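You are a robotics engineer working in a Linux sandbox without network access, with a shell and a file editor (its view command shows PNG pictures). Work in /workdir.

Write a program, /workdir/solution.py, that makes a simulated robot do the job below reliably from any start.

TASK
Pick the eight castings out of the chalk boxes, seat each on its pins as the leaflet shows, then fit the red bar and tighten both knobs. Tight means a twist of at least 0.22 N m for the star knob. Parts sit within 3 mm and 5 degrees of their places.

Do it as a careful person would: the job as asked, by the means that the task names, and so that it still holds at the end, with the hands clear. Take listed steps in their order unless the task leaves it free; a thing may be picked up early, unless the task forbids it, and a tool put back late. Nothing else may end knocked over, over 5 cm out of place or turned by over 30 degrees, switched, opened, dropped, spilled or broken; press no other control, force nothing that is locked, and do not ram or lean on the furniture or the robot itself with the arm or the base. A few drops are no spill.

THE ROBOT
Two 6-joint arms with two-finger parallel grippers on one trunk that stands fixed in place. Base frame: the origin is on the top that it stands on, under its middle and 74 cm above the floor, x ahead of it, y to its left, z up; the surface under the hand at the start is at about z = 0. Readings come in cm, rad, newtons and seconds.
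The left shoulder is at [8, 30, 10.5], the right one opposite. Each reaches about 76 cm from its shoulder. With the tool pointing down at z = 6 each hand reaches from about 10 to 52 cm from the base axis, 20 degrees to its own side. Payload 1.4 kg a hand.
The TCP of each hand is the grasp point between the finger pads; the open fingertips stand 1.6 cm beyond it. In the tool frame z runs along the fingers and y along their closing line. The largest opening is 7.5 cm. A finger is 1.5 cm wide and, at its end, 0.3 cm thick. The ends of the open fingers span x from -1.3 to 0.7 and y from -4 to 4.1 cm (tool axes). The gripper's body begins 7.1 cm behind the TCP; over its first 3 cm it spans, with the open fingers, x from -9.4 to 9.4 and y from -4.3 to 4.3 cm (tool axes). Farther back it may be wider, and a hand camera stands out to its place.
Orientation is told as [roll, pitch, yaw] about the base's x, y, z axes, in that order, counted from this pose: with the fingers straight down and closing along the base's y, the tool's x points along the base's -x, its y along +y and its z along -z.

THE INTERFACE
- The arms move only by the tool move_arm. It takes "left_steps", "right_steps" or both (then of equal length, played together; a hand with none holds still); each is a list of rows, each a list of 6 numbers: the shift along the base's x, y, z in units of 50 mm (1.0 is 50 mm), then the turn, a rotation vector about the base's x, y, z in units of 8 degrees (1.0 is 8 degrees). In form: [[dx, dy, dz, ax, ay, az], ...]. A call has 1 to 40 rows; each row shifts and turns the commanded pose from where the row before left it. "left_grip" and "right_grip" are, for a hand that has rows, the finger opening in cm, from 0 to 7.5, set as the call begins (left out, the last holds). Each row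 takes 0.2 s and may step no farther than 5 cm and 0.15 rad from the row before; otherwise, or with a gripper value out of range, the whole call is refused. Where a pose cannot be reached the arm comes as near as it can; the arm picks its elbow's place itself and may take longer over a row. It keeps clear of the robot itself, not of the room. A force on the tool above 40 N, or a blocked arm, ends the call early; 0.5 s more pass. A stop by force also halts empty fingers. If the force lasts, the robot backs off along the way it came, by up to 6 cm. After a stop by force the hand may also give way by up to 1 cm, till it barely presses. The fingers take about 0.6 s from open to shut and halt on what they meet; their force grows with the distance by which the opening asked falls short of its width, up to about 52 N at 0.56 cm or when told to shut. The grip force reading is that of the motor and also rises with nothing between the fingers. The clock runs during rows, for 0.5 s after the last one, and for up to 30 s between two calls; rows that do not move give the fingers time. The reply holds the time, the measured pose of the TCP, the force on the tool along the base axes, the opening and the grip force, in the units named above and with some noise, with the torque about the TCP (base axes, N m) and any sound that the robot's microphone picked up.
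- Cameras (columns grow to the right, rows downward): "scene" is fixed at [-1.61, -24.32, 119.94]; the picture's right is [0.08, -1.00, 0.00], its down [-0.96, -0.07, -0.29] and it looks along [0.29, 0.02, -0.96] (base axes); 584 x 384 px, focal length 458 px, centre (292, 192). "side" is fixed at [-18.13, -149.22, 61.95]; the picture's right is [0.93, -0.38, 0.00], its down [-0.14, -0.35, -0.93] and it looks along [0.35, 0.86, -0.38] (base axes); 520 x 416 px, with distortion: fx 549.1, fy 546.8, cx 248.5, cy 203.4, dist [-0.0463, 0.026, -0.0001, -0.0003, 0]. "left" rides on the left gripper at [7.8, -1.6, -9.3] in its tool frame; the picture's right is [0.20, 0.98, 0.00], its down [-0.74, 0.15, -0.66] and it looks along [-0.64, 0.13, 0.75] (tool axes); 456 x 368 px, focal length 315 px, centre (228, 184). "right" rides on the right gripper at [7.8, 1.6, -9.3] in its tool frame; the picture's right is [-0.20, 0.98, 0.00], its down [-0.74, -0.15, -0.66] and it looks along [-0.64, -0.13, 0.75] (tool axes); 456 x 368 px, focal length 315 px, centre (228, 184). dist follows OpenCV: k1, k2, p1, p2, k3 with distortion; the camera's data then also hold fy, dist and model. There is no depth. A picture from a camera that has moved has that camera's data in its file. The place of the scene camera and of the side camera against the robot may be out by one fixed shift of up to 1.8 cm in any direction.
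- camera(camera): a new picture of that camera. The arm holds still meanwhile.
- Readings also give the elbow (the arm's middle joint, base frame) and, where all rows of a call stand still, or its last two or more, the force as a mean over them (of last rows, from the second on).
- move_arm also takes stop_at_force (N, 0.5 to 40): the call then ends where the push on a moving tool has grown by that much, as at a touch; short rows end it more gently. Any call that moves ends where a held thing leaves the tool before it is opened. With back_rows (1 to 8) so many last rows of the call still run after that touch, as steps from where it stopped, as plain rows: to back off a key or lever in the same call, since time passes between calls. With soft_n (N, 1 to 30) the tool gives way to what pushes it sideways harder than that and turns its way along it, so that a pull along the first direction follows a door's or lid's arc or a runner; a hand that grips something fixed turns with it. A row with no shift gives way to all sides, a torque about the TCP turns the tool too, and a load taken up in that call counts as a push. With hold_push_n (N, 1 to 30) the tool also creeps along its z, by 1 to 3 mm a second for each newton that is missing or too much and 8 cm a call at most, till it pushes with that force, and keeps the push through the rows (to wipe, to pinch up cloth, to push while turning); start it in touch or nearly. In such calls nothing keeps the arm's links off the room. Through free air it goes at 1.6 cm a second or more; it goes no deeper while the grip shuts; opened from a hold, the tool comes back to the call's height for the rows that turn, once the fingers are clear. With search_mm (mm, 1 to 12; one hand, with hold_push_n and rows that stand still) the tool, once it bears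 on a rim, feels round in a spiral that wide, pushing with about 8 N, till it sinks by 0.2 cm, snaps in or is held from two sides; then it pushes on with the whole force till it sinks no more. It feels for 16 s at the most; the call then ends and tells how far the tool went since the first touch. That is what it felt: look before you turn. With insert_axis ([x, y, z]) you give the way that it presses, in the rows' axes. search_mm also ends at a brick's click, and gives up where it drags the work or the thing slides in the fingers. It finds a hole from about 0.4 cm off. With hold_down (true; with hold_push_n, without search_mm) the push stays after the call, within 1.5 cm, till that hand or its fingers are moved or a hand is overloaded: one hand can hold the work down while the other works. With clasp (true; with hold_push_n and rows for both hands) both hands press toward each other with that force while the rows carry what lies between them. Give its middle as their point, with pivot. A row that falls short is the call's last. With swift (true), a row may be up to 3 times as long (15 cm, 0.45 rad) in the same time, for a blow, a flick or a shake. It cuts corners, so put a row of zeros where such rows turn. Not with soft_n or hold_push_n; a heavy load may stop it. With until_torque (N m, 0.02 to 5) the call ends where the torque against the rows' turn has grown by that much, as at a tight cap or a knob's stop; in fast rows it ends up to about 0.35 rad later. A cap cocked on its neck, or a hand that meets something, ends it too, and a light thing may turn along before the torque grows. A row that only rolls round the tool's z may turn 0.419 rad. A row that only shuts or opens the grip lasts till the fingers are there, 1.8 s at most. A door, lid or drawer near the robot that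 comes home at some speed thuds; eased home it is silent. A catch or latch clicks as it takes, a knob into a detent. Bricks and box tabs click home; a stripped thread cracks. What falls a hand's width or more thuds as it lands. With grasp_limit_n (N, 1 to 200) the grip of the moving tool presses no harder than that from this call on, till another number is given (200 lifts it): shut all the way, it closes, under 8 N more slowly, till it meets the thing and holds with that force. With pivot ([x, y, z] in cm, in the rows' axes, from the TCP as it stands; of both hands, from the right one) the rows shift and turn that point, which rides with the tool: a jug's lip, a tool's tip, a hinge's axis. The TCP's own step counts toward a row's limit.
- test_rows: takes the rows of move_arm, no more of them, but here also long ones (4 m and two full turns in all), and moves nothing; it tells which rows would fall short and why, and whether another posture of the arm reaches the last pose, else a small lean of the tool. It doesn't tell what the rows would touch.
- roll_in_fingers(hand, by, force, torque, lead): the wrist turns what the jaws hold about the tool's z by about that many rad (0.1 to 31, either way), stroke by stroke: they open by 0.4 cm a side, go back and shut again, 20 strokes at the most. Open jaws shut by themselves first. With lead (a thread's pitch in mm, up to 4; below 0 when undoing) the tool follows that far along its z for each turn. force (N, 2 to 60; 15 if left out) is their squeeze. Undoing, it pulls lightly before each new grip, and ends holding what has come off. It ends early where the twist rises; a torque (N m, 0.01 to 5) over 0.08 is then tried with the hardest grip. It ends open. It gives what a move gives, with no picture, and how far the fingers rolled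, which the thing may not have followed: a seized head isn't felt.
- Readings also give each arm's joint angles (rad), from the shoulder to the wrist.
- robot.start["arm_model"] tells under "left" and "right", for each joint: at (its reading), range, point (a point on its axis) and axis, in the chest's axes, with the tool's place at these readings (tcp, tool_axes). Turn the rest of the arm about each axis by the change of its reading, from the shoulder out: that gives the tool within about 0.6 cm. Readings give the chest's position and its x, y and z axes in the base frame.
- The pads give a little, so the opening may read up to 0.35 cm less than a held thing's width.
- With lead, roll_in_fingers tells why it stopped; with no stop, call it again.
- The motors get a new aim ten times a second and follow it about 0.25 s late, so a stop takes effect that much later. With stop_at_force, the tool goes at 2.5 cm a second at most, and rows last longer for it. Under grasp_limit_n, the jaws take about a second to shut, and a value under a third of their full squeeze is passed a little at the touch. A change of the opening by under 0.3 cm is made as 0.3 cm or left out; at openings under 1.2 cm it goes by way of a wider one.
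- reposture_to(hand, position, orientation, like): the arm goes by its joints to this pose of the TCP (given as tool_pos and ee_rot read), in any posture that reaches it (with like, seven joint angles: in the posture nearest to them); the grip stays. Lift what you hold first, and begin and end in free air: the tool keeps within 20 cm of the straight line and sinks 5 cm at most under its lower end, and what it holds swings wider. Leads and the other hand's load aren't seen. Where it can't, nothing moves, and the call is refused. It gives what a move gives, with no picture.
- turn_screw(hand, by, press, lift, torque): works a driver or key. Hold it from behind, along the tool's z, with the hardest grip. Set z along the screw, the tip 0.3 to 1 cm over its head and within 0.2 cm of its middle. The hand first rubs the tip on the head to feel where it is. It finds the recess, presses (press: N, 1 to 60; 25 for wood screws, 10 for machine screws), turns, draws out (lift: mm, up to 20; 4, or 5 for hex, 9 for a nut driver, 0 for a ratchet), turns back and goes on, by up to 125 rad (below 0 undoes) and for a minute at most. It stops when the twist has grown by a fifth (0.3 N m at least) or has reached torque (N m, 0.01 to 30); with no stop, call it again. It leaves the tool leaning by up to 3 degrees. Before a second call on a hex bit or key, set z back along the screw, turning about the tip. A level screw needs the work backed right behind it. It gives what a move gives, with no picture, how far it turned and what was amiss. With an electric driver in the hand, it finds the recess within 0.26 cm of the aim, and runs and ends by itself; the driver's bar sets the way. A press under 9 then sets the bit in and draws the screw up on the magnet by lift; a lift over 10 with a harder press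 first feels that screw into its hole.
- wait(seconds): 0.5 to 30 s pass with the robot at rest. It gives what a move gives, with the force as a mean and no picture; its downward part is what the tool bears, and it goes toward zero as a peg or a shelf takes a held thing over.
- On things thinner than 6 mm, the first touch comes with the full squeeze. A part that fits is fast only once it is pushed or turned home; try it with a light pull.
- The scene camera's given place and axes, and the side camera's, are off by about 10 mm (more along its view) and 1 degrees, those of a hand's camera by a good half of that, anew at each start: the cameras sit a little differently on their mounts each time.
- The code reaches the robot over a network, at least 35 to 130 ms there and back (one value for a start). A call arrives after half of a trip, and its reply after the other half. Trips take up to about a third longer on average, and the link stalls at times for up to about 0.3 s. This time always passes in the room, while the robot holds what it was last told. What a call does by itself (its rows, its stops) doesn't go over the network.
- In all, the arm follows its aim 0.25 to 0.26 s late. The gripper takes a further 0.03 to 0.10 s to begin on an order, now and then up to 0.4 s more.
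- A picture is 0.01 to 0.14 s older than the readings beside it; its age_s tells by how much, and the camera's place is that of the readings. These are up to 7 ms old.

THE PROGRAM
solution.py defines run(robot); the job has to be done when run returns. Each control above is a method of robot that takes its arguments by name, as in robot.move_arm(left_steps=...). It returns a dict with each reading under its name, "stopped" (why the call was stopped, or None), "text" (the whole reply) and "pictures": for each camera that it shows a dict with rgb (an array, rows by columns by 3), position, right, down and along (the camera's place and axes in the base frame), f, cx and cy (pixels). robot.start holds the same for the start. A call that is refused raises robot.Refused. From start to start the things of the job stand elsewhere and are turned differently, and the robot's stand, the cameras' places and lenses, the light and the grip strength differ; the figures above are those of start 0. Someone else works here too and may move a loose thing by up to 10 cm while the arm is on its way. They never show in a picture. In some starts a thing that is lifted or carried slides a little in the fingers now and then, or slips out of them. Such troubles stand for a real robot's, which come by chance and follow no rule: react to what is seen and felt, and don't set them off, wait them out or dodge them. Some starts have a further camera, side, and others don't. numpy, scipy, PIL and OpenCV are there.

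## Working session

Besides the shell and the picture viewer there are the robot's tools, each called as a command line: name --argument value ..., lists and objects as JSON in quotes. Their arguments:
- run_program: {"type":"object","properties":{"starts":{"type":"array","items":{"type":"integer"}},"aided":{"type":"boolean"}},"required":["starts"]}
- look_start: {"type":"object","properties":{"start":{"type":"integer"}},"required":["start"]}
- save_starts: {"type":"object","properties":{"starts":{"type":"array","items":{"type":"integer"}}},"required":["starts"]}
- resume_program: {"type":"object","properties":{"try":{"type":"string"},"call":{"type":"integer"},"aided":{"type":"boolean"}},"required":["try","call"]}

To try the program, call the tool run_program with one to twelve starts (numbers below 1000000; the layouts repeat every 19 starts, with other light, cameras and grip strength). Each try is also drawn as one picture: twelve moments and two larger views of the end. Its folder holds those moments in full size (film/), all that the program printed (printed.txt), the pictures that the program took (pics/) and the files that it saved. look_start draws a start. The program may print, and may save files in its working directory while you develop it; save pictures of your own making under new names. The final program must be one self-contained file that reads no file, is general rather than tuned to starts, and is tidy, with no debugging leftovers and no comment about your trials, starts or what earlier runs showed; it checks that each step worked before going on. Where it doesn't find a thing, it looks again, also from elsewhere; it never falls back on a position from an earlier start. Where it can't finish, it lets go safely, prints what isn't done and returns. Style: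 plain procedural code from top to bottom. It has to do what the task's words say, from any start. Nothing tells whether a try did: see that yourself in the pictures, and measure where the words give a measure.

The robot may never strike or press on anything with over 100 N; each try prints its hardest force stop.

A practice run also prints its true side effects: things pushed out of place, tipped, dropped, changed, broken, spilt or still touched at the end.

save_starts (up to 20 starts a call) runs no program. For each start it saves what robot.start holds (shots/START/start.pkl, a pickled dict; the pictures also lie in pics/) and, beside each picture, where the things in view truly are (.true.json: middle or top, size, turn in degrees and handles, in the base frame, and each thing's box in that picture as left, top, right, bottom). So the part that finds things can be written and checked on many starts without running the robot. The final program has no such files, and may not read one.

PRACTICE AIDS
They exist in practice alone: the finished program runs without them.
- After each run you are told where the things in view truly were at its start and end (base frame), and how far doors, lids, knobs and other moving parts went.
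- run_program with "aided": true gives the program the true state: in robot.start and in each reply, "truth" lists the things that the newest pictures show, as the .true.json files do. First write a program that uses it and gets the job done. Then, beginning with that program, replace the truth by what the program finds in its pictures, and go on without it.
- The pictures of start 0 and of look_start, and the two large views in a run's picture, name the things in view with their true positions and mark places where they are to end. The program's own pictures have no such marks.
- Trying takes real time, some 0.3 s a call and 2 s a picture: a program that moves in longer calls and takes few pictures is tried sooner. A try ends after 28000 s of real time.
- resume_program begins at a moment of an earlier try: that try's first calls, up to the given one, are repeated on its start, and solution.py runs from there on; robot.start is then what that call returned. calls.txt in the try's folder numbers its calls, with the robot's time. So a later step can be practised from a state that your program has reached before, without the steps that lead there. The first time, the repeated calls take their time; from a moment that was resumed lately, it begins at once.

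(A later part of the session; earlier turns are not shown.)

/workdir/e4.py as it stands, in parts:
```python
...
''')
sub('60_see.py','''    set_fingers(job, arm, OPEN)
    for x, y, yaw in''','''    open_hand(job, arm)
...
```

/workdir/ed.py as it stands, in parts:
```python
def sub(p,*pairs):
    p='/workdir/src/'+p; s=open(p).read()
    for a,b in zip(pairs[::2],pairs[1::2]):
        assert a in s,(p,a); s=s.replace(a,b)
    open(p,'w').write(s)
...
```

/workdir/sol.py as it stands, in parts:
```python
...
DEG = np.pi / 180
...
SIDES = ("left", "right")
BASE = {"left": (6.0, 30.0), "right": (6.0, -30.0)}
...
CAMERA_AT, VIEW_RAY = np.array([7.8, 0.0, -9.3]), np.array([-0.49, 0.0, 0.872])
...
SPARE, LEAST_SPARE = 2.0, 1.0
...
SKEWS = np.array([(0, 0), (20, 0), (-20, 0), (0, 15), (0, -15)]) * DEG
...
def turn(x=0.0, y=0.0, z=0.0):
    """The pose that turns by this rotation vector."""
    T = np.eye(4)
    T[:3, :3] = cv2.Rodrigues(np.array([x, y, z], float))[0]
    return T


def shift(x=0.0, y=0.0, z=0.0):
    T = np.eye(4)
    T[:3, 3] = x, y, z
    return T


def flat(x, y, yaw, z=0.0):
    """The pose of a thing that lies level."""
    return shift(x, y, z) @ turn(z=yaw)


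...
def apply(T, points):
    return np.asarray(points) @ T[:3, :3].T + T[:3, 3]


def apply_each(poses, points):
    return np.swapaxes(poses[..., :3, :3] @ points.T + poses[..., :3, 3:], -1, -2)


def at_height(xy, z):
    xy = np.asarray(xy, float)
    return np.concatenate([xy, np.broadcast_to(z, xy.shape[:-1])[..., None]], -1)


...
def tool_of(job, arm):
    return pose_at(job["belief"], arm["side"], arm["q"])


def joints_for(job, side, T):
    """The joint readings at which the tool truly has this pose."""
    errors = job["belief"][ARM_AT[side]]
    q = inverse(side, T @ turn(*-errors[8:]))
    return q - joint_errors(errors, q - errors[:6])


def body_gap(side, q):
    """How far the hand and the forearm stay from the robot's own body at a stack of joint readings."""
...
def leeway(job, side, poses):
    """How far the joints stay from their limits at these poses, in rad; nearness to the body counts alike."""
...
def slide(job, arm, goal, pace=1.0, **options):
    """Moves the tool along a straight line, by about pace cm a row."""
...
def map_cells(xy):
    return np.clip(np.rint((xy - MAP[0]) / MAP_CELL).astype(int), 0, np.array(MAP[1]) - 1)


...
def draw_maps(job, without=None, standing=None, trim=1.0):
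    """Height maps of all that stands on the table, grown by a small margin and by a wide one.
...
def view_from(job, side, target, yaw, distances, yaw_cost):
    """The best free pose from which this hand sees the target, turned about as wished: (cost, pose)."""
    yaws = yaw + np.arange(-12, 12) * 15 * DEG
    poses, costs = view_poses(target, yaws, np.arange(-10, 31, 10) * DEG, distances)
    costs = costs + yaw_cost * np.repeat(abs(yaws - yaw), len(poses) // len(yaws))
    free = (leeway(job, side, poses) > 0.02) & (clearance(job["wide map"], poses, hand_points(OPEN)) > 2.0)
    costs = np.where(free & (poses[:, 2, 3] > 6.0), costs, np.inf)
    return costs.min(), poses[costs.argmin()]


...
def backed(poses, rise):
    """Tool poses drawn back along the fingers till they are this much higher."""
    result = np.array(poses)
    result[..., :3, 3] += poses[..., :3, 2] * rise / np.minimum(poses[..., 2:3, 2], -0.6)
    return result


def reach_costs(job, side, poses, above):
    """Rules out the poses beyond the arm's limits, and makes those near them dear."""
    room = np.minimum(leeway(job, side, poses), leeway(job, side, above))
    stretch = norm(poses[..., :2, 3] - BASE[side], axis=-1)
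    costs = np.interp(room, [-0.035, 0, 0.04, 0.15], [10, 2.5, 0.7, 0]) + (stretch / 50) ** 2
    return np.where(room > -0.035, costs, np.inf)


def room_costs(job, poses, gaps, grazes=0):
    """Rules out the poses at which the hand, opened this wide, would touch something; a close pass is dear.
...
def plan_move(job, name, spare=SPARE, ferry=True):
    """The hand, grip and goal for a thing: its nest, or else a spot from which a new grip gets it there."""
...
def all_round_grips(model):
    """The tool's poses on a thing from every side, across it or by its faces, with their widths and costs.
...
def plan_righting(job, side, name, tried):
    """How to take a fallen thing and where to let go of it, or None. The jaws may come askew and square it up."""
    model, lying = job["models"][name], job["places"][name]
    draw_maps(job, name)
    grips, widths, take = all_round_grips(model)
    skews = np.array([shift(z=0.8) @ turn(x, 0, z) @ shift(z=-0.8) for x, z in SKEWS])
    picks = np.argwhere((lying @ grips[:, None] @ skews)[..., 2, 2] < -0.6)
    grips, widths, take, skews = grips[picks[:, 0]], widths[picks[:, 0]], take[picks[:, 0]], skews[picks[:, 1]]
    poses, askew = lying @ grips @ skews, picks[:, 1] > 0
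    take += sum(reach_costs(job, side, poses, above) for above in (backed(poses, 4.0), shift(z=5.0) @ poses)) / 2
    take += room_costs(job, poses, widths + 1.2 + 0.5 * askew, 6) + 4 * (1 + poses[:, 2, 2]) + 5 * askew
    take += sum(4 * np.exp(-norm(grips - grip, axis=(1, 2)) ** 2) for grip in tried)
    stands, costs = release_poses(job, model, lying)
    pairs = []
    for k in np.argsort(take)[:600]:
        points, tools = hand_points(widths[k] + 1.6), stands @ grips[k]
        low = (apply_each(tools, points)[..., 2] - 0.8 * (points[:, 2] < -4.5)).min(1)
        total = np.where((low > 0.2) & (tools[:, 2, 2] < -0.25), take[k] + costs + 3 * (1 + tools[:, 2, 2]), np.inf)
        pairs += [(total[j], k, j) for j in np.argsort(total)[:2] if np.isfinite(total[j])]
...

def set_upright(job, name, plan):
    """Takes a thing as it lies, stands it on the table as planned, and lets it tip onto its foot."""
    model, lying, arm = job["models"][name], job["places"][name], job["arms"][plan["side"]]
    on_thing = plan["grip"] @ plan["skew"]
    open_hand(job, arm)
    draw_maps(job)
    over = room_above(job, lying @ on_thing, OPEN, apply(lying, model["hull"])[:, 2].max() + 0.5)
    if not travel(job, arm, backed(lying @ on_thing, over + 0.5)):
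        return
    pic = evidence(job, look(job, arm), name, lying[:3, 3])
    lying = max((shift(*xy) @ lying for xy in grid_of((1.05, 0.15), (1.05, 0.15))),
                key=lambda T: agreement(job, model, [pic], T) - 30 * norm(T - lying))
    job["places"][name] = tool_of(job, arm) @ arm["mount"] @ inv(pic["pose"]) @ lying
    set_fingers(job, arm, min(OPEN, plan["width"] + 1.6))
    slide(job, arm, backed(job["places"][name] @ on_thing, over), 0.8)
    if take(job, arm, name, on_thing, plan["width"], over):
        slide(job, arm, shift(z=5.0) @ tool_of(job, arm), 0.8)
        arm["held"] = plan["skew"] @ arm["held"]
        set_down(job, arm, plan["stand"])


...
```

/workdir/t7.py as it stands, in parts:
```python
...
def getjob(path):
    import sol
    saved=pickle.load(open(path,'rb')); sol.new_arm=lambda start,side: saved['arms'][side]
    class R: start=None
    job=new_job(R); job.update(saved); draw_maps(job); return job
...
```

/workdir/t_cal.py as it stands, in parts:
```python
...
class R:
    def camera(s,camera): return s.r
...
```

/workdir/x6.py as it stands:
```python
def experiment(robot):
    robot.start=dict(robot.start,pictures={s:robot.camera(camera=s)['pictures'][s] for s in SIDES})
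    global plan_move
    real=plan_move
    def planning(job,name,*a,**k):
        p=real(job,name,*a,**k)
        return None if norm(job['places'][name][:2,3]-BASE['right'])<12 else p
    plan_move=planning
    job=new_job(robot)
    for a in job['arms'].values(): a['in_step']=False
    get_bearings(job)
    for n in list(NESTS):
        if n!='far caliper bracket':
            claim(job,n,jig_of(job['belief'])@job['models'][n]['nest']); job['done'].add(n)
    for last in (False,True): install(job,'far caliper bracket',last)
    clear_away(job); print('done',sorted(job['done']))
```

```bash
cd /workdir; cat > t_f3.py <<'E'
import sol,t7,sys,time
from sol import *
np.set_printoptions(precision=2,suppress=True,linewidth=190)
sol.note_bare_table=lambda *a:None; sol.scene_picture=lambda job:None
job=t7.getjob('runs/026_start280/d/job_68.pkl')
n='far caliper bracket'; model=job['models'][n]
for T in (flat(10.67,-36.47,73.3*DEG),flat(12.16,-32.92,55.1*DEG),flat(13.5,-36.5,93*DEG)):
    job['places'][n]=T; print('POSE',apply(T,at_height(model['bosses'][:,:2],0))[:,:2].ravel(), plan_move(job,n) is not None, plan_move(job,n,LEAST_SPARE) is not None)
    draw_maps(job,n)
    G,W,C=all_round_grips(model)
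    for side in SIDES:
        skews=np.array([shift(z=0.8)@turn(x,0,z)@shift(z=-0.8) for x,z in SKEWS])
        picks=np.argwhere((T@G[:,None]@skews)[...,2,2]<-0.3)
        poses=T@G[picks[:,0]]@skews[picks[:,1]]; w=W[picks[:,0]]
        l0,l1,l2=[leeway(job,side,p) for p in (poses,backed(poses,4.),shift(z=5.)@poses)]
        room=room_costs(job,poses,w+1.2+.5*(picks[:,1]>0),6)
        ok=np.isfinite(room)&(np.minimum(l0,l1)>-.035)
        print(side,len(poses),'reach',(np.minimum(l0,l1)>-.035).sum(),'room',np.isfinite(room).sum(),'both',ok.sum())
        for k in sorted(np.flatnonzero(ok),key=lambda k:-min(l0[k],l1[k],.05)*100+room[k]*.3+C[picks[k,0]]*.3+(picks[k,1]>0))[:7]:
            q=joints_for(job,side,poses[k][None])
            print('   tcp',poses[k,:3,3],'z',poses[k,:3,2],'skew',picks[k,1],'w %.1f C %.1f room %.1f'%(w[k],C[picks[k,0]],room[k]),'lee',np.array([l0[k],l1[k],l2[k]])*100,'gap',body_gap(side,q),q[0])
E
python t_f3.py
```

```text
POSE [  8.65 -39.83  11.07 -31.79  12.29 -37.79] False False
left 4470 reach 5 room 59 both 0
right 4470 reach 60 room 59 both 23
   tcp [  8.67 -40.25   2.25] z [-0.27  0.21 -0.94] skew 1 w 2.2 C 4.6 room 6.0 lee [ 1.5  13.78  9.2 ] gap [0.8] [-1.27 -0.16  2.43  1.1  -0.26 -0.93]
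   tcp [  8.88 -39.98   2.25] z [-0.29  0.18 -0.94] skew 1 w 2.2 C 3.6 room 6.0 lee [ 1.05 13.18  9.2 ] gap [0.71] [-1.21 -0.17  2.44  1.09 -0.27 -0.87]
   tcp [  8.82 -40.69   2.04] z [-0.19  0.55 -0.81] skew 1 w 2.5 C 4.5 room 7.8 lee [ 0.85 10.41  9.02] gap [0.67] [-1.31  0.29  2.22  1.2  -0.13 -0.41]
   tcp [  8.84 -40.03   2.25] z [-0.23  0.25 -0.94] skew 1 w 2.2 C 3.6 room 6.0 lee [-0.02 11.61  6.05] gap [0.5] [-1.32 -0.16  2.44  1.12 -0.23 -1.02]
   tcp [  8.57 -40.23   2.25] z [-0.2   0.28 -0.94] skew 1 w 2.2 C 4.6 room 6.0 lee [-0.3  11.54  5.46] gap [0.44] [-1.38 -0.16  2.43  1.12 -0.21 -1.07]
   tcp [  8.67 -40.32   2.2 ] z [-0.16  0.39 -0.91] skew 1 w 2.2 C 3.7 room 7.5 lee [-0.58 18.92 14.52] gap [0.38] [-1.36  0.04  2.34  1.13 -0.15 -0.66]
   tcp [  8.42 -40.56   2.2 ] z [-0.11  0.4  -0.91] skew 1 w 2.2 C 4.7 room 7.5 lee [-0.82 18.64 14.21] gap [0.34] [-1.44  0.05  2.34  1.13 -0.13 -0.7 ]
POSE [  9.19 -35.48  14.   -28.59  13.29 -34.68] False False
left 4470 reach 80 room 0 both 0
right 4470 reach 127 room 0 both 0
POSE [ 12.73 -40.35  12.29 -31.96  15.47 -37.2 ] True True
left 4470 reach 16 room 163 both 0
right 4470 reach 226 room 163 both 71
   tcp [ 12.91 -41.14   2.09] z [-0.03  0.5  -0.87] skew 4 w 2.5 C 4.5 room 0.0 lee [ 4.94 16.2  14.14] gap [1.49] [-1.15  0.26  2.19  1.15  0.1   0.01]
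   tcp [ 13.   -40.4    2.25] z [-0.33  0.07 -0.94] skew 1 w 2.2 C 3.6 room 6.0 lee [ 5.03 23.34 18.59] gap [1.51] [-0.89 -0.08  2.37  1.07 -0.28 -0.85]
   tcp [ 12.98 -40.47   2.25] z [-0.3   0.16 -0.94] skew 2 w 2.2 C 3.6 room 6.7 lee [ 5.   13.82  7.86] gap [1.5] [-0.51 -0.18  2.45  1.17 -0.1   1.68]
   tcp [ 12.79 -40.75   2.25] z [-0.28  0.19 -0.94] skew 2 w 2.2 C 4.6 room 6.3 lee [ 6.8  16.1  10.32] gap [1.86] [-0.57 -0.15  2.43  1.16 -0.08  1.62]
   tcp [ 13.08 -40.01   2.2 ] z [-0.39 -0.17 -0.91] skew 1 w 2.2 C 3.5 room 8.2 lee [ 5.39 14.7  13.24] gap [1.58] [-0.69 -0.24  2.46  1.06 -0.44 -1.1 ]
   tcp [ 12.91 -41.14   2.09] z [-0.03  0.5  -0.87] skew 0 w 2.5 C 4.5 room 0.0 lee [ 1.84 16.35 14.18] gap [0.87] [-1.2   0.25  2.2   1.15  0.08 -0.21]
   tcp [ 13.16 -40.73   2.2 ] z [-0.35  0.22 -0.91] skew 1 w 2.5 C 4.4 room 7.5 lee [ 5.76 19.63 16.18] gap [1.65] [-0.9   0.12  2.25  1.12 -0.21 -0.53]
```

```bash
cd /workdir; python - <<'E'
from ed import sub
sub('60_see.py',
'''    """The best free pose from which this hand sees the target, turned about as wished: (cost, pose)."""
''','''    """The best free pose from which this hand sees the target, turned about as wished: (cost, pose).

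    A view past something tall, such as the foot of an arm, is dear.
    """
''',
'''    costs = costs + yaw_cost * np.repeat(abs(yaws - yaw), len(poses) // len(yaws))
''','''    costs = costs + yaw_cost * np.repeat(abs(yaws - yaw), len(poses) // len(yaws))
    sight = np.linspace(apply_each(poses, CAMERA_AT[None])[:, 0], target, 12)
    costs += 4 * (job["wide map"][tuple(map_cells(sight[..., :2]).T)].T > sight[..., 2] + 8).sum(0)
''')
sub('82_right.py',
'''    take += sum(reach_costs(job, side, poses, above) for above in (backed(poses, 4.0), shift(z=5.0) @ poses)) / 2
''','''    take += reach_costs(job, side, poses, backed(poses, 4.0)) + 3 * (leeway(job, side, shift(z=5.0) @ poses) < 0)
''',
'''        slide(job, arm, shift(z=5.0) @ tool_of(job, arm), 0.8)
        arm["held"] = plan["skew"] @ arm["held"]
''','''        lift(job, arm, 5.0)
        arm["held"] = plan["skew"] @ arm["held"]
''',
'''def set_upright(job, name, plan):
''','''def lift(job, arm, rise):
    """Raises the hand straight up, or back along its fingers where that keeps it farther from its limits."""
    ways = np.array([[shift(z=z) @ tool_of(job, arm), backed(tool_of(job, arm), z)] for z in (rise / 3, rise)])
    slide(job, arm, ways[1, np.minimum(leeway(job, arm["side"], ways).min(0), 0.06).argmax()], 0.8)


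def set_upright(job, name, plan):
''')
E
grep -n "lift" src/*.py | cut -c1-150; ./build.sh x6.py; cat > t_f4.py <<'E'
import sol,t7,sol_v25
from sol import *
np.set_printoptions(precision=2,suppress=True,linewidth=190)
job=t7.getjob('runs/026_start280/d/job_68.pkl')
for target in ([10.67,-36.47,1.5],[12.16,-32.9,1.5],[13.5,-36.5,1.5],[30,-50,1.5],[48,-26,1.5],[52,-26,1.5],[10,-8,1.5],[30,-25,1.5]):
  for side in SIDES:
    yaw=np.arctan2(target[1]-BASE[side][1],target[0]-BASE[side][0]); o=[]
    for m in (sol_v25,sol):
        c,p=m.view_from(job,side,np.array(target),yaw,(20,23,26,30,36),3.0); o+=['%.1f'%c,apply(p,CAMERA_AT)]
    print(target,side,*o)
E
python t_f4.py
```

```text
src/50_arm.py:180:def joint_path(start, goal, lift, pace):
src/50_arm.py:183:    swing = np.clip((t - 0.2 * lift) / (1 - 0.4 * lift), 0, 1)
src/50_arm.py:185:    path[:, 1:5] += lift * np.clip(np.minimum(t, 1 - t) / 0.25, 0, 1) * (TUCKED - path)[:, 1:5]
src/50_arm.py:199:    for lift in (0, 0.1, 0.2, 0.35, 0.5, 0.75, 1.0):
src/50_arm.py:200:        path = np.vstack([arm["q"], joint_path(arm["q"], q, lift, 1.5)])
src/50_arm.py:207:            best = ((room - wanted).min(), lift)
src/80_handle.py:6:    """Takes a thing that has just been seen on the table and lifts it, aiming by sight on the way down."""
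src/82_right.py:82:def lift(job, arm, rise):
src/82_right.py:104:        lift(job, arm, 5.0)
src/85_knob.py:27:    """Presses the held knob lightly on its stud and turns it. True if a light pull then doesn't lift it."""
[10.67, -36.47, 1.5] left 46.5 [ 8.5  -5.57 19.87] 59.3 [16.57 -6.06 19.87]
[10.67, -36.47, 1.5] right inf [ 14.55 -41.84  20.38] inf [ 14.55 -41.84  20.38]
[12.16, -32.9, 1.5] left 41.3 [16.38 -7.44 16.81] 46.0 [22.83 -9.4  16.81]
[12.16, -32.9, 1.5] right inf [ 18.15 -35.72  20.38] inf [ 18.15 -35.72  20.38]
[13.5, -36.5, 1.5] left 46.5 [10.03 -5.72 19.87] 47.3 [18.11 -5.87 19.87]
[13.5, -36.5, 1.5] right inf [ 18.5  -40.84  20.38] inf [ 18.5  -40.84  20.38]
[30, -50, 1.5] left inf [ 31.9  -56.34  20.38] inf [ 31.9  -56.34  20.38]
[30, -50, 1.5] right 20.0 [ 22.47 -43.73  18.94] 20.0 [ 22.47 -43.73  18.94]
[48, -26, 1.5] left 46.5 [29.42 -1.22 19.87] 46.5 [29.42 -1.22 19.87]
[48, -26, 1.5] right 20.0 [ 38.24 -26.93  18.94] 20.0 [ 38.24 -26.93  18.94]
[52, -26, 1.5] left inf [ 56.2  -31.12  20.38] inf [ 56.2  -31.12  20.38]
[52, -26, 1.5] right 23.5 [ 39.37 -27.1   16.97] 23.5 [ 39.37 -27.1   16.97]
[10, -8, 1.5] left 20.0 [ 8.97  1.75 18.94] 20.0 [ 8.97  1.75 18.94]
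[10, -8, 1.5] right 25.8 [  4.55 -11.77  20.38] 25.8 [  4.55 -11.77  20.38]
[30, -25, 1.5] left 30.5 [23.12 -9.23 11.7 ] 30.5 [23.12 -9.23 11.7 ]
[30, -25, 1.5] right 20.0 [ 20.41 -27.    18.94] 20.0 [ 20.41 -27.    18.94]
```

```bash
cd /workdir; python - <<'E'
from ed import sub
sub('82_right.py','def lift(job, arm, rise):','def raise_hand(job, arm, rise):','        lift(job, arm, 5.0)','        raise_hand(job, arm, 5.0)')
s=open('x6.py').read()
a=s.index('    global plan_move'); b=s.index('    job=new_job')
open('x6.py','w').write(s[:a]+s[b:].replace("for last in (False,True)","for last in (True,)"))
E
cat x6.py; ./build.sh x6.py
```

```text
def experiment(robot):
    robot.start=dict(robot.start,pictures={s:robot.camera(camera=s)['pictures'][s] for s in SIDES})
    job=new_job(robot)
    for a in job['arms'].values(): a['in_step']=False
    get_bearings(job)
    for n in list(NESTS):
        if n!='far caliper bracket':
            claim(job,n,jig_of(job['belief'])@job['models'][n]['nest']); job['done'].add(n)
    for last in (True,): install(job,'far caliper bracket',last)
    clear_away(job); print('done',sorted(job['done']))
```

resume_program --try "025_start280" --call 368

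```text
start 280: the program ran to its end; ended at 1176 s after 102 calls; force stops 0; side effects: none; picture: runs/027_start280/film.png
truly, at the start (base frame, cm): left-hand steering arm middle [39.2, -69.1, 1.0], turned 42.0 degrees; right-hand hub carrier middle [27.4, -4.8, 1.0], turned -85.0 degrees; drop link middle [41.2, 15.8, 1.0], turned -170.0 degrees; right-hand caliper bracket middle [16.2, -36.1, 1.0], turned 6.0 degrees; left-hand caliper bracket middle [11.4, -6.3, 1.0], turned -24.0 degrees; wishbone middle [44.2, -52.9, 1.0], turned -63.0 degrees; right-hand steering arm middle [19.8, 8.1, 1.0], turned -54.0 degrees; left-hand hub carrier middle [24.1, -60.8, 1.0], turned 83.0 degrees; keeper bar middle [49.4, -25.9, 1.2], turned -98.0 degrees; star knob middle [42.3, -0.5, 1.4], turned -8.0 degrees; star knob middle [27.5, -47.8, 1.4], turned 127.0 degrees; calculator middle [66.5, 31.0, 1.0], turned -102.0 degrees
truly, at the end (base frame, cm): left-hand steering arm middle [37.7, -14.2, 2.8], turned -90.0 degrees; right-hand hub carrier middle [37.6, -21.4, 2.8], turned -91.0 degrees; drop link middle [37.7, -28.6, 2.8], turned -90.0 degrees; right-hand caliper bracket middle [13.3, -35.8, 1.0], turned -14.0 degrees; left-hand caliper bracket middle [26.3, -14.2, 2.8], turned 90.0 degrees; wishbone middle [26.7, -21.4, 2.8], turned 90.0 degrees; right-hand steering arm middle [26.4, -28.6, 2.8], turned 90.0 degrees; left-hand hub carrier middle [26.4, -35.8, 2.8], turned 90.0 degrees; keeper bar middle [49.4, -25.9, 1.2], turned -98.0 degrees; star knob middle [42.3, -0.5, 1.4], turned -8.0 degrees; star knob middle [27.5, -47.8, 1.4], turned 127.0 degrees
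done ['drop link', 'far hub carrier', 'far steering arm', 'near caliper bracket', 'near hub carrier', 'near steering arm', 'wishbone']
```

```bash
cd /workdir; grep -av " match \| jig n" runs/027_start280/log.txt | awk '$1>=29' | cut -c1-230 | head -110
```

```text
  29  912.1 look #9 <24.10 -33.71 14.40 yaw 11.4 tilt 0.4>
  29  912.1 calibrated True [ 30.54 -25.59  -0.04   1.22] [-3.14 -0.68  1.6   2.14  3.29 -0.74  0.23  0.02  0.34 -0.45  0.57] [-0.01  0.   -0.   -0.37 -0.17  0.88]
  29  912.1 survey {'red bar': '<48.00 -26.00 0.00 yaw 82.0 tilt 0.0>', 'far caliper bracket': '<11.15 -36.57 0.00 yaw 76.0 tilt 0.0>', 'left knob': '<40.40 -0.60 0.00 yaw 0.0 tilt 0.0>', 'right knob': '<26.00 -47.80 0.00 yaw 0.0 
  29  912.1 CHECKPOINT install far caliper bracket True
  29  912.1 find  far caliper bracket
  29  912.1   plan far caliper bracket <11.15 -36.57 0.00 yaw 76.0 tilt 0.0> None 
  30  933.3   drive r 11 err [-0.06 -0.05 -0.23] dq [ 0.19  0.02  0.52 -0.37 -0.29  1.2 ] F [-0.7, 3.5, -1.7] Mz 0.02 gap 7.48
  32  943.7   drive l 23 err [-0.23  0.17  0.25] dq [-0.02 -0.67  0.55 -0.06 -0.56  0.11] F [-0.7, 5.2, -2.0] Mz 0.05 gap 7.46
  33  943.7   look #10 <14.64 -17.11 15.98 yaw -100.6 tilt 30.4>
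  33  943.7   recognise   far caliper bracket [ 11.15 -36.57   1.5 ] 12
  33  943.7   => True
  33  943.7 => True
  33  943.7 plan far caliper bracket <10.90 -36.28 0.03 yaw 73.3 tilt 0.0> None 
  33  943.7 plan far caliper bracket <10.90 -36.28 0.03 yaw 73.3 tilt 0.0> None 
  34  943.7 scene #11
  34  943.7 plan_righting  left far caliper bracket 
  34  943.7 plan_righting  right far caliper bracket 
  34  943.7 => {side=right grip=<-3.80 0.97 2.30 yaw 165.0 tilt 0.0> skew=<0.00 0.27 0.05 yaw 0.0 tilt 20.0> width=2.20 cost=18.50 stand=<33.95 -50.79 0.00 yaw -105.0 tilt 0.0>}
  34  943.7 set_upright  far caliper bracket {side=right grip=<-3.80 0.97 2.30 yaw 165.0 tilt 0.0> skew=<0.00 0.27 0.05 yaw 0.0 tilt 20.0> width=2.20 cost=18.50 stand=<33.95 -50.79 0.00 yaw -105.0 tilt 0.0>}
  35  953.5   drive l 23 err [-0.01  0.07 -0.09] dq [ 0.03  0.11  0.11 -0.19  0.17  0.27] F [1.7, 2.2, 1.0] Mz 0.06 gap 7.46
  36  956.9   TEXT right hand out of reach, approached as far as the arm can: row 14 (row 14: the arm would meet the robot's body; short by 1.1 cm and 0.07 rad)
  36  956.9   drive r 14 err [ 0.5  -0.8   0.89] dq [ 0.28  0.61 -2.9   0.68  1.27  5.33] F [2.3, -1.7, 0.4] Mz 0.0 gap 7.48
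  36  956.9 find  far caliper bracket
  36  956.9   plan far caliper bracket <10.90 -36.28 0.03 yaw 73.3 tilt 0.0> None 
  37  964.8   drive l 23 err [-0.05  0.18 -0.13] dq [ 0.   -1.14  2.19 -1.38 -0.32 -1.14] F [-1.4, 5.6, -2.0] Mz -0.02 gap 7.46
  38  964.8   look #12 <14.60 -16.82 15.61 yaw -102.0 tilt 30.4>
  38  964.8   recognise   far caliper bracket [ 10.9  -36.28   1.53] 12
  38  964.8   => True
  38  964.8 => True
  38  964.8 plan far caliper bracket <10.86 -36.18 0.03 yaw 73.4 tilt 0.0> None 
  38  964.8 plan far caliper bracket <10.86 -36.18 0.03 yaw 73.4 tilt 0.0> None 
  39  964.8 scene #13
  39  964.8 plan_righting  left far caliper bracket 
  39  964.8 plan_righting  right far caliper bracket 
  39  964.8 => {side=right grip=<-4.60 0.83 2.09 yaw 180.0 tilt 30.0> skew=<0.00 0.27 0.05 yaw 0.0 tilt 20.0> width=2.46 cost=20.42 stand=<30.85 -54.15 0.00 yaw 15.0 tilt 0.0>}
  39  964.8 set_upright  far caliper bracket {side=right grip=<-4.60 0.83 2.09 yaw 180.0 tilt 30.0> skew=<0.00 0.27 0.05 yaw 0.0 tilt 20.0> width=2.46 cost=20.42 stand=<30.85 -54.15 0.00 yaw 15.0 tilt 0.0>}
  40  975.0   drive l 23 err [-0.01 -0.16 -0.05] dq [-0.04  0.01  0.07  0.23  0.11  1.11] F [2.3, 2.1, 2.2] Mz 0.01 gap 7.46
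  41  977.8   drive r 8 err [-0.24 -0.63 -0.18] dq [-0.74 -0.79 -0.23 -1.07 -0.88 -0.69] F [-0.4, 3.2, -0.4] Mz 0.01 gap 7.48
  42  978.6   reposture_to
  44  979.4   look #14 <9.45 -42.29 4.25 yaw -101.6 tilt 35.0>
  45  980.6   fingers 4.1 gap 4.08 force 0.1
  46  982.4   drive r 3 err [-0.1   0.04  0.29] dq [-0.23  0.41 -0.55  1.06 -0.14  0.12] F [-0.3, -4.0, -1.7] Mz 0.07 gap 4.08
  46  982.4   take  right far caliper bracket <-4.58 0.56 2.04 yaw -174.6 tilt 35.5> 2.46 1.76
  47  983.5     TEXT right hand out of reach, approached as far as the arm can: row 3 (row 3: the arm would meet the robot's body; short by 0.7 cm and 0.0 rad)
  47  983.5     drive r 3 err [ 0.28 -0.68  1.3 ] dq [ 0.32 -0.07 -3.24  3.92  0.16 -0.3 ] F [0.1, -3.1, -1.7] Mz 0.07 gap 4.08
  48  985.7     drive r 5 err [ 0.55 -0.4  -0.53] dq [ 0.6  -0.68  0.38 -2.13  0.93 -0.55] F [-1.6, 2.3, -0.6] Mz 0.06 gap 4.08
  48  985.7   => False
  48  985.7 find  far caliper bracket
  48  985.7   plan far caliper bracket <10.71 -35.13 0.03 yaw 73.4 tilt 0.0> None 
  49  993.2   drive l 23 err [-0.   -0.77  0.37] dq [-0.18  0.94 -2.12 -0.34 -0.33 -0.01] F [-3.0, 4.4, -2.3] Mz 0.08 gap 7.46
  50  993.2   look #15 <19.37 -18.25 16.14 yaw -116.4 tilt 31.4>
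  50  993.2   recognise   far caliper bracket [ 10.71 -35.13   1.53] 12
  50  993.2   => True
  50  993.2 => True
  50  993.2 plan far caliper bracket <10.83 -36.26 0.03 yaw 73.4 tilt 0.0> None 
  50  993.2 plan far caliper bracket <10.83 -36.26 0.03 yaw 73.4 tilt 0.0> None 
  51  993.2 scene #16
  51  993.2 plan_righting  left far caliper bracket 
  51  993.2 plan_righting  right far caliper bracket 
  51  993.2 => {side=right grip=<-3.80 0.97 2.30 yaw 165.0 tilt 0.0> skew=<0.00 0.27 0.05 yaw 0.0 tilt 20.0> width=2.20 cost=23.47 stand=<30.94 -54.20 0.00 yaw 45.0 tilt 0.0>}
  51  993.2 set_upright  far caliper bracket {side=right grip=<-3.80 0.97 2.30 yaw 165.0 tilt 0.0> skew=<0.00 0.27 0.05 yaw 0.0 tilt 20.0> width=2.20 cost=23.47 stand=<30.94 -54.20 0.00 yaw 45.0 tilt 0.0>}
  52  997.2   fingers 7.5 gap 7.48 force 0.0
  53 1004.6   drive l 23 err [-0.3  -0.09  0.16] dq [ 0.52  0.02 -0.46  0.89 -0.25 -0.56] F [1.4, 2.5, 1.1] Mz -0.01 gap 7.46
  54 1006.4   TEXT right hand out of reach, approached as far as the arm can: row 6 (row 6: the arm would meet the robot's body; short by 0.3 cm and 0.105 rad)
  54 1006.4   drive r 8 err [ 0.67 -0.8  -0.19] dq [-2.9  12.56 -5.86  1.18  5.85 14.6 ] F [-0.6, -2.8, 0.5] Mz -0.04 gap 7.48
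  54 1006.4 find  far caliper bracket
  54 1006.4   plan far caliper bracket <10.83 -36.26 0.03 yaw 73.4 tilt 0.0> None 
  55 1014.4   drive l 23 err [-0.2   0.04 -0.35] dq [-0.15 -0.13  0.95 -0.58 -0.13  0.35] F [-0.7, 4.4, -1.9] Mz -0.02 gap 7.46
  56 1014.4   look #17 <14.40 -16.94 15.38 yaw -100.7 tilt 29.9>
  56 1014.4   recognise   far caliper bracket [ 10.83 -36.26   1.53] 12
  56 1014.4   => True
  56 1014.4 => True
  56 1014.4 plan far caliper bracket <10.87 -36.12 0.02 yaw 73.4 tilt 0.0> None 
  56 1014.4 plan far caliper bracket <10.87 -36.12 0.02 yaw 73.4 tilt 0.0> None 
  57 1014.4 scene #18
  57 1014.4 plan_righting  left far caliper bracket 
  57 1014.4 plan_righting  right far caliper bracket 
  57 1014.4 => {side=right grip=<-4.48 1.24 2.25 yaw 158.0 tilt 15.0> skew=<0.00 0.27 0.05 yaw 0.0 tilt 20.0> width=2.19 cost=26.51 stand=<30.94 -54.20 0.00 yaw 45.0 tilt 0.0>}
  57 1014.4 set_upright  far caliper bracket {side=right grip=<-4.48 1.24 2.25 yaw 158.0 tilt 15.0> skew=<0.00 0.27 0.05 yaw 0.0 tilt 20.0> width=2.19 cost=26.51 stand=<30.94 -54.20 0.00 yaw 45.0 tilt 0.0>}
  58 1024.2   drive l 23 err [-0.32  0.08 -0.22] dq [ 0.72 -0.    0.5  -0.27  0.06  0.76] F [2.1, 2.6, 1.9] Mz 0.02 gap 7.46
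  59 1025.0   TEXT right hand out of reach, approached as far as the arm can: row 1 (row 1: the arm would meet the robot's body; short by 0.7 cm and 0.017 rad)
  59 1025.0   drive r 4 err [1.79 0.13 0.81] dq [12.34 -0.05 -2.34  1.74 -2.03  2.65] F [-0.1, -2.0, 0.4] Mz 0.0 gap 7.48
  59 1025.0 find  far caliper bracket
  59 1025.0   plan far caliper bracket <10.87 -36.12 0.02 yaw 73.4 tilt 0.0> None 
  60 1032.7   drive l 23 err [-0.26  0.18  0.02] dq [-0.34 -0.45  0.57  0.07  0.04 -0.74] F [-1.5, 5.5, -1.7] Mz 0.03 gap 7.46
  61 1032.7   look #19 <14.38 -16.66 15.75 yaw -101.8 tilt 29.9>
  61 1032.7   recognise   far caliper bracket [ 10.87 -36.12   1.52] 12
  61 1032.7   => True
  61 1032.7 => True
  61 1032.7 plan far caliper bracket <10.93 -36.06 0.02 yaw 73.5 tilt 0.0> None 
  61 1032.7 plan far caliper bracket <10.93 -36.06 0.02 yaw 73.5 tilt 0.0> None 
  62 1032.7 scene #20
  62 1032.7 plan_righting  left far caliper bracket 
  62 1032.7 plan_righting  right far caliper bracket 
  62 1032.7 => {side=right grip=<-3.80 0.97 2.30 yaw 165.0 tilt 0.0> skew=<0.00 0.27 0.05 yaw 0.0 tilt 20.0> width=2.20 cost=29.70 stand=<33.95 -50.79 0.00 yaw -105.0 tilt 0.0>}
  62 1032.7 set_upright  far caliper bracket {side=right grip=<-3.80 0.97 2.30 yaw 165.0 tilt 0.0> skew=<0.00 0.27 0.05 yaw 0.0 tilt 20.0> width=2.20 cost=29.70 stand=<33.95 -50.79 0.00 yaw -105.0 tilt 0.0>}
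  63 1042.5   drive l 23 err [-0.04  0.22 -0.31] dq [ 0.32  0.48  0.22 -0.46 -0.01  0.27] F [1.8, 2.4, 3.4] Mz 0.04 gap 7.46
  64 1043.3   TEXT right hand out of reach, approached as far as the arm can: row 1 (row 1: the arm would meet the robot's body; short by 1.5 cm and 0.052 rad)
  64 1043.3   drive r 5 err [ 0.21 -0.67 -1.27] dq [-3.85 12.51 -3.26 -1.67  5.19 15.18] F [1.0, -2.8, 0.2] Mz 0.03 gap 7.48
  64 1043.3 find  far caliper bracket
  64 1043.3   plan far caliper bracket <10.93 -36.06 0.02 yaw 73.5 tilt 0.0> None 
  65 1050.8   drive l 23 err [-0.17  0.04 -0.06] dq [-0.11 -0.09  0.27 -0.09 -0.09  0.54] F [-1.9, 5.0, -2.6] Mz -0.01 gap 7.46
  66 1050.8   look #21 <14.53 -16.75 15.65 yaw -100.3 tilt 30.1>
  66 1050.8   recognise   far caliper bracket [ 10.93 -36.06   1.52] 12
  66 1050.8   => True
  66 1050.8 => True
  66 1050.8 plan far caliper bracket <10.88 -36.07 0.01 yaw 73.6 tilt 0.0> None 
  66 1050.8 plan far caliper bracket <10.88 -36.07 0.01 yaw 73.6 tilt 0.0> None 
  67 1050.8 scene #22
  67 1050.8 plan_righting  left far caliper bracket 
```

```bash
cd /workdir; cat > solution.py <<'E'
def run(robot):
    print(robot.start["text"])
    for c in ("right", "scene", "side"):
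        robot.camera(camera=c)
E
sed -n 148,160p runs/025_start280/calls.txt; head -3 runs/025_start280/calls.txt
```

```text
148 342.3 s move_arm
149 342.3 s camera
150 343.4 s move_arm
151 345.8 s move_arm
152 346.8 s move_arm
153 349.0 s move_arm
154 353.6 s move_arm
155 354.6 s move_arm
156 357.0 s move_arm
157 358.7 s move_arm
158 363.9 s move_arm
159 364.7 s reposture_to
160 365.5 s move_arm
1 4.0 s move_arm
2 6.9 s move_arm
3 13.0 s move_arm
```

resume_program --try "025_start280" --call 156

```text
start 280: the program ran to its end; ended at 357 s after 3 calls; force stops 0; side effects: none; picture: runs/028_start280/film.png
truly, at the start (base frame, cm): left-hand steering arm middle [39.2, -69.1, 1.0], turned 42.0 degrees; right-hand hub carrier middle [27.4, -4.8, 1.0], turned -85.0 degrees; drop link middle [41.2, 15.8, 1.0], turned -170.0 degrees; right-hand caliper bracket middle [16.2, -36.1, 1.0], turned 6.0 degrees; left-hand caliper bracket middle [11.4, -6.3, 1.0], turned -24.0 degrees; wishbone middle [44.2, -52.9, 1.0], turned -63.0 degrees; right-hand steering arm middle [19.8, 8.1, 1.0], turned -54.0 degrees; left-hand hub carrier middle [24.1, -60.8, 1.0], turned 83.0 degrees; keeper bar middle [49.4, -25.9, 1.2], turned -98.0 degrees; star knob middle [42.3, -0.5, 1.4], turned -8.0 degrees; star knob middle [27.5, -47.8, 1.4], turned 127.0 degrees; calculator middle [66.5, 31.0, 1.0], turned -102.0 degrees
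truly, at the end (base frame, cm): left-hand steering arm middle [37.7, -14.2, 2.8], turned -90.0 degrees; right-hand hub carrier middle [37.6, -21.4, 2.8], turned -91.0 degrees; drop link middle [37.7, -28.6, 2.8], turned -90.0 degrees; right-hand caliper bracket middle [13.3, -35.8, 1.0], turned -14.0 degrees; left-hand caliper bracket middle [11.4, -6.3, 1.0], turned -24.0 degrees; wishbone middle [44.2, -52.9, 1.0], turned -63.0 degrees; right-hand steering arm middle [19.8, 8.1, 1.0], turned -54.0 degrees; left-hand hub carrier middle [24.1, -60.8, 1.0], turned 83.0 degrees; keeper bar middle [49.4, -25.9, 1.2], turned -98.0 degrees; star knob middle [42.3, -0.5, 1.4], turned -8.0 degrees; star knob middle [27.5, -47.8, 1.4], turned 127.0 degrees
time_s: 357.0
left_tool_pos: [18.4, 54.55, 18.72]
left_ee_rot: [-0.012, -0.231, 1.134]
left_wrist_force: [-0.3, 0.3, 0.3]
left_mean force: [0.21, -0.22, 0.14]
left_torque: [-0.01, 0.03, 0.01]
left_finger_gap: 7.46
left_grasp_force: 0.0
left_joint angles: [-1.11, -0.007, 0.0, 1.569, 1.347, 1.564, 0.023]
left_elbow: [6.79, 31.62, 36.91]
right_tool_pos: [12.53, -46.42, 12.11]
right_ee_rot: [-0.068, -0.113, -0.468]
right_wrist_force: [0.6, 0.2, -1.4]
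right_mean force: [1.04, 0.21, -2.12]
right_torque: [-0.04, -0.05, -0.03]
right_finger_gap: 2.0
right_grasp_force: 0.2
right_joint angles: [-1.059, -0.358, 0.0, 2.121, 1.246, 1.564, -0.588]
right_elbow: [2.51, -23.7, 35.21]
right joints allow a turn about the tool's z of: [2.967, -1.396]
chest position: [-0.01, -0.01, 10.49]
chest axes: [[1.0, 0.0, 0.0], [0.0, 1.0, 0.0], [0.0, 0.0, 1.0]]
```

resume_program --try "025_start280" --call 157

```text
start 280: the program ran to its end; ended at 359 s after 3 calls; force stops 0; side effects: none; picture: runs/029_start280/film.png
truly, at the start (base frame, cm): left-hand steering arm middle [39.2, -69.1, 1.0], turned 42.0 degrees; right-hand hub carrier middle [27.4, -4.8, 1.0], turned -85.0 degrees; drop link middle [41.2, 15.8, 1.0], turned -170.0 degrees; right-hand caliper bracket middle [16.2, -36.1, 1.0], turned 6.0 degrees; left-hand caliper bracket middle [11.4, -6.3, 1.0], turned -24.0 degrees; wishbone middle [44.2, -52.9, 1.0], turned -63.0 degrees; right-hand steering arm middle [19.8, 8.1, 1.0], turned -54.0 degrees; left-hand hub carrier middle [24.1, -60.8, 1.0], turned 83.0 degrees; keeper bar middle [49.4, -25.9, 1.2], turned -98.0 degrees; star knob middle [42.3, -0.5, 1.4], turned -8.0 degrees; star knob middle [27.5, -47.8, 1.4], turned 127.0 degrees; calculator middle [66.5, 31.0, 1.0], turned -102.0 degrees
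truly, at the end (base frame, cm): left-hand steering arm middle [37.7, -14.2, 2.8], turned -90.0 degrees; right-hand hub carrier middle [37.6, -21.4, 2.8], turned -91.0 degrees; drop link middle [37.7, -28.6, 2.8], turned -90.0 degrees; right-hand caliper bracket middle [13.3, -35.8, 1.0], turned -14.0 degrees; left-hand caliper bracket middle [11.4, -6.3, 1.0], turned -24.0 degrees; wishbone middle [44.2, -52.9, 1.0], turned -63.0 degrees; right-hand steering arm middle [19.8, 8.1, 1.0], turned -54.0 degrees; left-hand hub carrier middle [24.1, -60.8, 1.0], turned 83.0 degrees; keeper bar middle [49.4, -25.9, 1.2], turned -98.0 degrees; star knob middle [42.3, -0.5, 1.4], turned -8.0 degrees; star knob middle [27.5, -47.8, 1.4], turned 127.0 degrees; hub nut middle [25.0, 94.5, 0.7], turned -80.0 degrees
time_s: 358.7
left_tool_pos: [18.4, 54.55, 18.72]
left_ee_rot: [-0.012, -0.231, 1.134]
left_wrist_force: [-0.3, 0.3, 0.3]
left_mean force: [0.19, -0.16, 0.11]
left_torque: [-0.01, 0.03, 0.01]
left_finger_gap: 7.46
left_grasp_force: 0.0
left_joint angles: [-1.11, -0.007, 0.0, 1.569, 1.347, 1.564, 0.023]
left_elbow: [6.79, 31.62, 36.91]
right_tool_pos: [12.52, -46.42, 12.14]
right_ee_rot: [-0.068, -0.113, -0.468]
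right_wrist_force: [0.2, 0.2, -1.4]
right_mean force: [0.66, 0.23, -2.16]
right_torque: [-0.03, -0.06, -0.01]
right_finger_gap: 7.5
right_grasp_force: 0.2
right_joint angles: [-1.059, -0.358, 0.0, 2.121, 1.246, 1.564, -0.588]
right_elbow: [2.51, -23.7, 35.21]
right joints allow a turn about the tool's z of: [2.967, -1.396]
chest position: [-0.01, -0.01, 10.49]
chest axes: [[1.0, 0.0, 0.0], [0.0, 1.0, 0.0], [0.0, 0.0, 1.0]]
```

resume_program --try "025_start280" --call 153

```text
start 280: the program ran to its end; ended at 349 s after 3 calls; force stops 0; side effects: pj bracket rh is still touched; picture: runs/030_start280/film.png
truly, at the start (base frame, cm): left-hand steering arm middle [39.2, -69.1, 1.0], turned 42.0 degrees; right-hand hub carrier middle [27.4, -4.8, 1.0], turned -85.0 degrees; drop link middle [41.2, 15.8, 1.0], turned -170.0 degrees; right-hand caliper bracket middle [16.2, -36.1, 1.0], turned 6.0 degrees; left-hand caliper bracket middle [11.4, -6.3, 1.0], turned -24.0 degrees; wishbone middle [44.2, -52.9, 1.0], turned -63.0 degrees; right-hand steering arm middle [19.8, 8.1, 1.0], turned -54.0 degrees; left-hand hub carrier middle [24.1, -60.8, 1.0], turned 83.0 degrees; keeper bar middle [49.4, -25.9, 1.2], turned -98.0 degrees; star knob middle [42.3, -0.5, 1.4], turned -8.0 degrees; star knob middle [27.5, -47.8, 1.4], turned 127.0 degrees; calculator middle [66.5, 31.0, 1.0], turned -102.0 degrees
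truly, at the end (base frame, cm): left-hand steering arm middle [37.7, -14.2, 2.8], turned -90.0 degrees; right-hand hub carrier middle [37.6, -21.4, 2.8], turned -91.0 degrees; drop link middle [37.7, -28.6, 2.8], turned -90.0 degrees; right-hand caliper bracket middle [16.3, -35.4, 5.1], turned 6.0 degrees; left-hand caliper bracket middle [11.4, -6.3, 1.0], turned -24.0 degrees; wishbone middle [44.2, -52.9, 1.0], turned -63.0 degrees; right-hand steering arm middle [19.8, 8.1, 1.0], turned -54.0 degrees; left-hand hub carrier middle [24.1, -60.8, 1.0], turned 83.0 degrees; keeper bar middle [49.4, -25.9, 1.2], turned -98.0 degrees; star knob middle [42.3, -0.5, 1.4], turned -8.0 degrees; star knob middle [27.5, -47.8, 1.4], turned 127.0 degrees
time_s: 349.0
left_tool_pos: [18.41, 54.54, 18.74]
left_ee_rot: [-0.012, -0.233, 1.134]
left_wrist_force: [1.0, 2.0, 1.3]
left_mean force: [1.49, 1.53, 1.14]
left_torque: [0.06, 0.03, 0.05]
left_finger_gap: 7.46
left_grasp_force: 0.0
left_joint angles: [-1.11, -0.007, 0.0, 1.569, 1.347, 1.564, 0.023]
left_elbow: [6.79, 31.62, 36.91]
right_tool_pos: [13.92, -41.03, 6.4]
right_ee_rot: [0.0, -0.216, -1.824]
right_wrist_force: [-0.8, -1.2, -2.3]
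right_mean force: [-0.55, -1.14, -3.09]
right_torque: [-0.06, -0.07, 0.04]
right_finger_gap: 2.08
right_grasp_force: 53.4
right_joint angles: [-0.986, -0.567, 0.0, 2.452, 1.11, 1.731, 0.826]
right_elbow: [-0.69, -19.8, 32.81]
right joints allow a turn about the tool's z of: [1.222, -0.698]
chest position: [-0.01, -0.01, 10.49]
chest axes: [[1.0, 0.0, 0.0], [0.0, 1.0, 0.0], [0.0, 0.0, 1.0]]
```

resume_program --try "025_start280" --call 154

```text
start 280: the program ran to its end; ended at 354 s after 3 calls; force stops 0; side effects: none; picture: runs/031_start280/film.png
truly, at the start (base frame, cm): left-hand steering arm middle [39.2, -69.1, 1.0], turned 42.0 degrees; right-hand hub carrier middle [27.4, -4.8, 1.0], turned -85.0 degrees; drop link middle [41.2, 15.8, 1.0], turned -170.0 degrees; right-hand caliper bracket middle [16.2, -36.1, 1.0], turned 6.0 degrees; left-hand caliper bracket middle [11.4, -6.3, 1.0], turned -24.0 degrees; wishbone middle [44.2, -52.9, 1.0], turned -63.0 degrees; right-hand steering arm middle [19.8, 8.1, 1.0], turned -54.0 degrees; left-hand hub carrier middle [24.1, -60.8, 1.0], turned 83.0 degrees; keeper bar middle [49.4, -25.9, 1.2], turned -98.0 degrees; star knob middle [42.3, -0.5, 1.4], turned -8.0 degrees; star knob middle [27.5, -47.8, 1.4], turned 127.0 degrees; calculator middle [66.5, 31.0, 1.0], turned -102.0 degrees
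truly, at the end (base frame, cm): left-hand steering arm middle [37.7, -14.2, 2.8], turned -90.0 degrees; right-hand hub carrier middle [37.6, -21.4, 2.8], turned -91.0 degrees; drop link middle [37.7, -28.6, 2.8], turned -90.0 degrees; right-hand caliper bracket middle [13.3, -35.8, 1.0], turned -14.0 degrees; left-hand caliper bracket middle [11.4, -6.3, 1.0], turned -24.0 degrees; wishbone middle [44.2, -52.9, 1.0], turned -63.0 degrees; right-hand steering arm middle [19.8, 8.1, 1.0], turned -54.0 degrees; left-hand hub carrier middle [24.1, -60.8, 1.0], turned 83.0 degrees; keeper bar middle [49.4, -25.9, 1.2], turned -98.0 degrees; star knob middle [42.3, -0.5, 1.4], turned -8.0 degrees; star knob middle [27.5, -47.8, 1.4], turned 127.0 degrees; hub nut middle [25.0, 94.5, 0.7], turned -80.0 degrees
time_s: 353.6
left_tool_pos: [18.4, 54.54, 18.72]
left_ee_rot: [-0.012, -0.231, 1.133]
left_wrist_force: [-0.3, 0.3, 0.3]
left_torque: [0.01, -0.03, 0.01]
left_finger_gap: 7.46
left_grasp_force: 0.1
left_joint angles: [-1.11, -0.007, 0.0, 1.569, 1.347, 1.564, 0.023]
left_elbow: [6.81, 31.61, 36.9]
right_tool_pos: [13.15, -46.3, 8.08]
right_ee_rot: [-0.063, -0.112, -0.461]
right_wrist_force: [0.5, 0.3, 0.6]
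right_torque: [0.0, 0.0, 0.05]
right_finger_gap: 0.0
right_grasp_force: 41.3
right_joint angles: [-1.031, -0.337, 0.0, 2.269, 1.084, 1.564, -0.565]
right_elbow: [2.49, -24.21, 35.4]
right joints allow a turn about the tool's z of: [2.967, -1.571]
chest position: [-0.01, -0.01, 10.49]
chest axes: [[1.0, 0.0, 0.0], [0.0, 1.0, 0.0], [0.0, 0.0, 1.0]]
stopped in row 18 (right hand): the held thing left the tool; the commanded pose is now the measured one
```

```bash
cd /workdir; python - <<'E'
import cv2,glob,numpy as np
ims=[]
for d in ('030','031'):
    fs=sorted(glob.glob('runs/%s_start280/pics/*.png'%d)); print(fs[-3:])
    row=[]
    for f in fs[-3:]:
        i=cv2.imread(f)
        if 'scene' in f: i=i[130:290,260:440]
        if 'side' in f: i=i[60:260,100:340]
        row.append(cv2.resize(i,(600,480),interpolation=cv2.INTER_CUBIC))
    ims.append(np.hstack(row))
cv2.imwrite('v/m.png',np.vstack(ims))
E
```

```text
['runs/030_start280/pics/183_right.png', 'runs/030_start280/pics/184_scene.png', 'runs/030_start280/pics/185_side.png']
['runs/031_start280/pics/185_right.png', 'runs/031_start280/pics/186_scene.png', 'runs/031_start280/pics/187_side.png']
```

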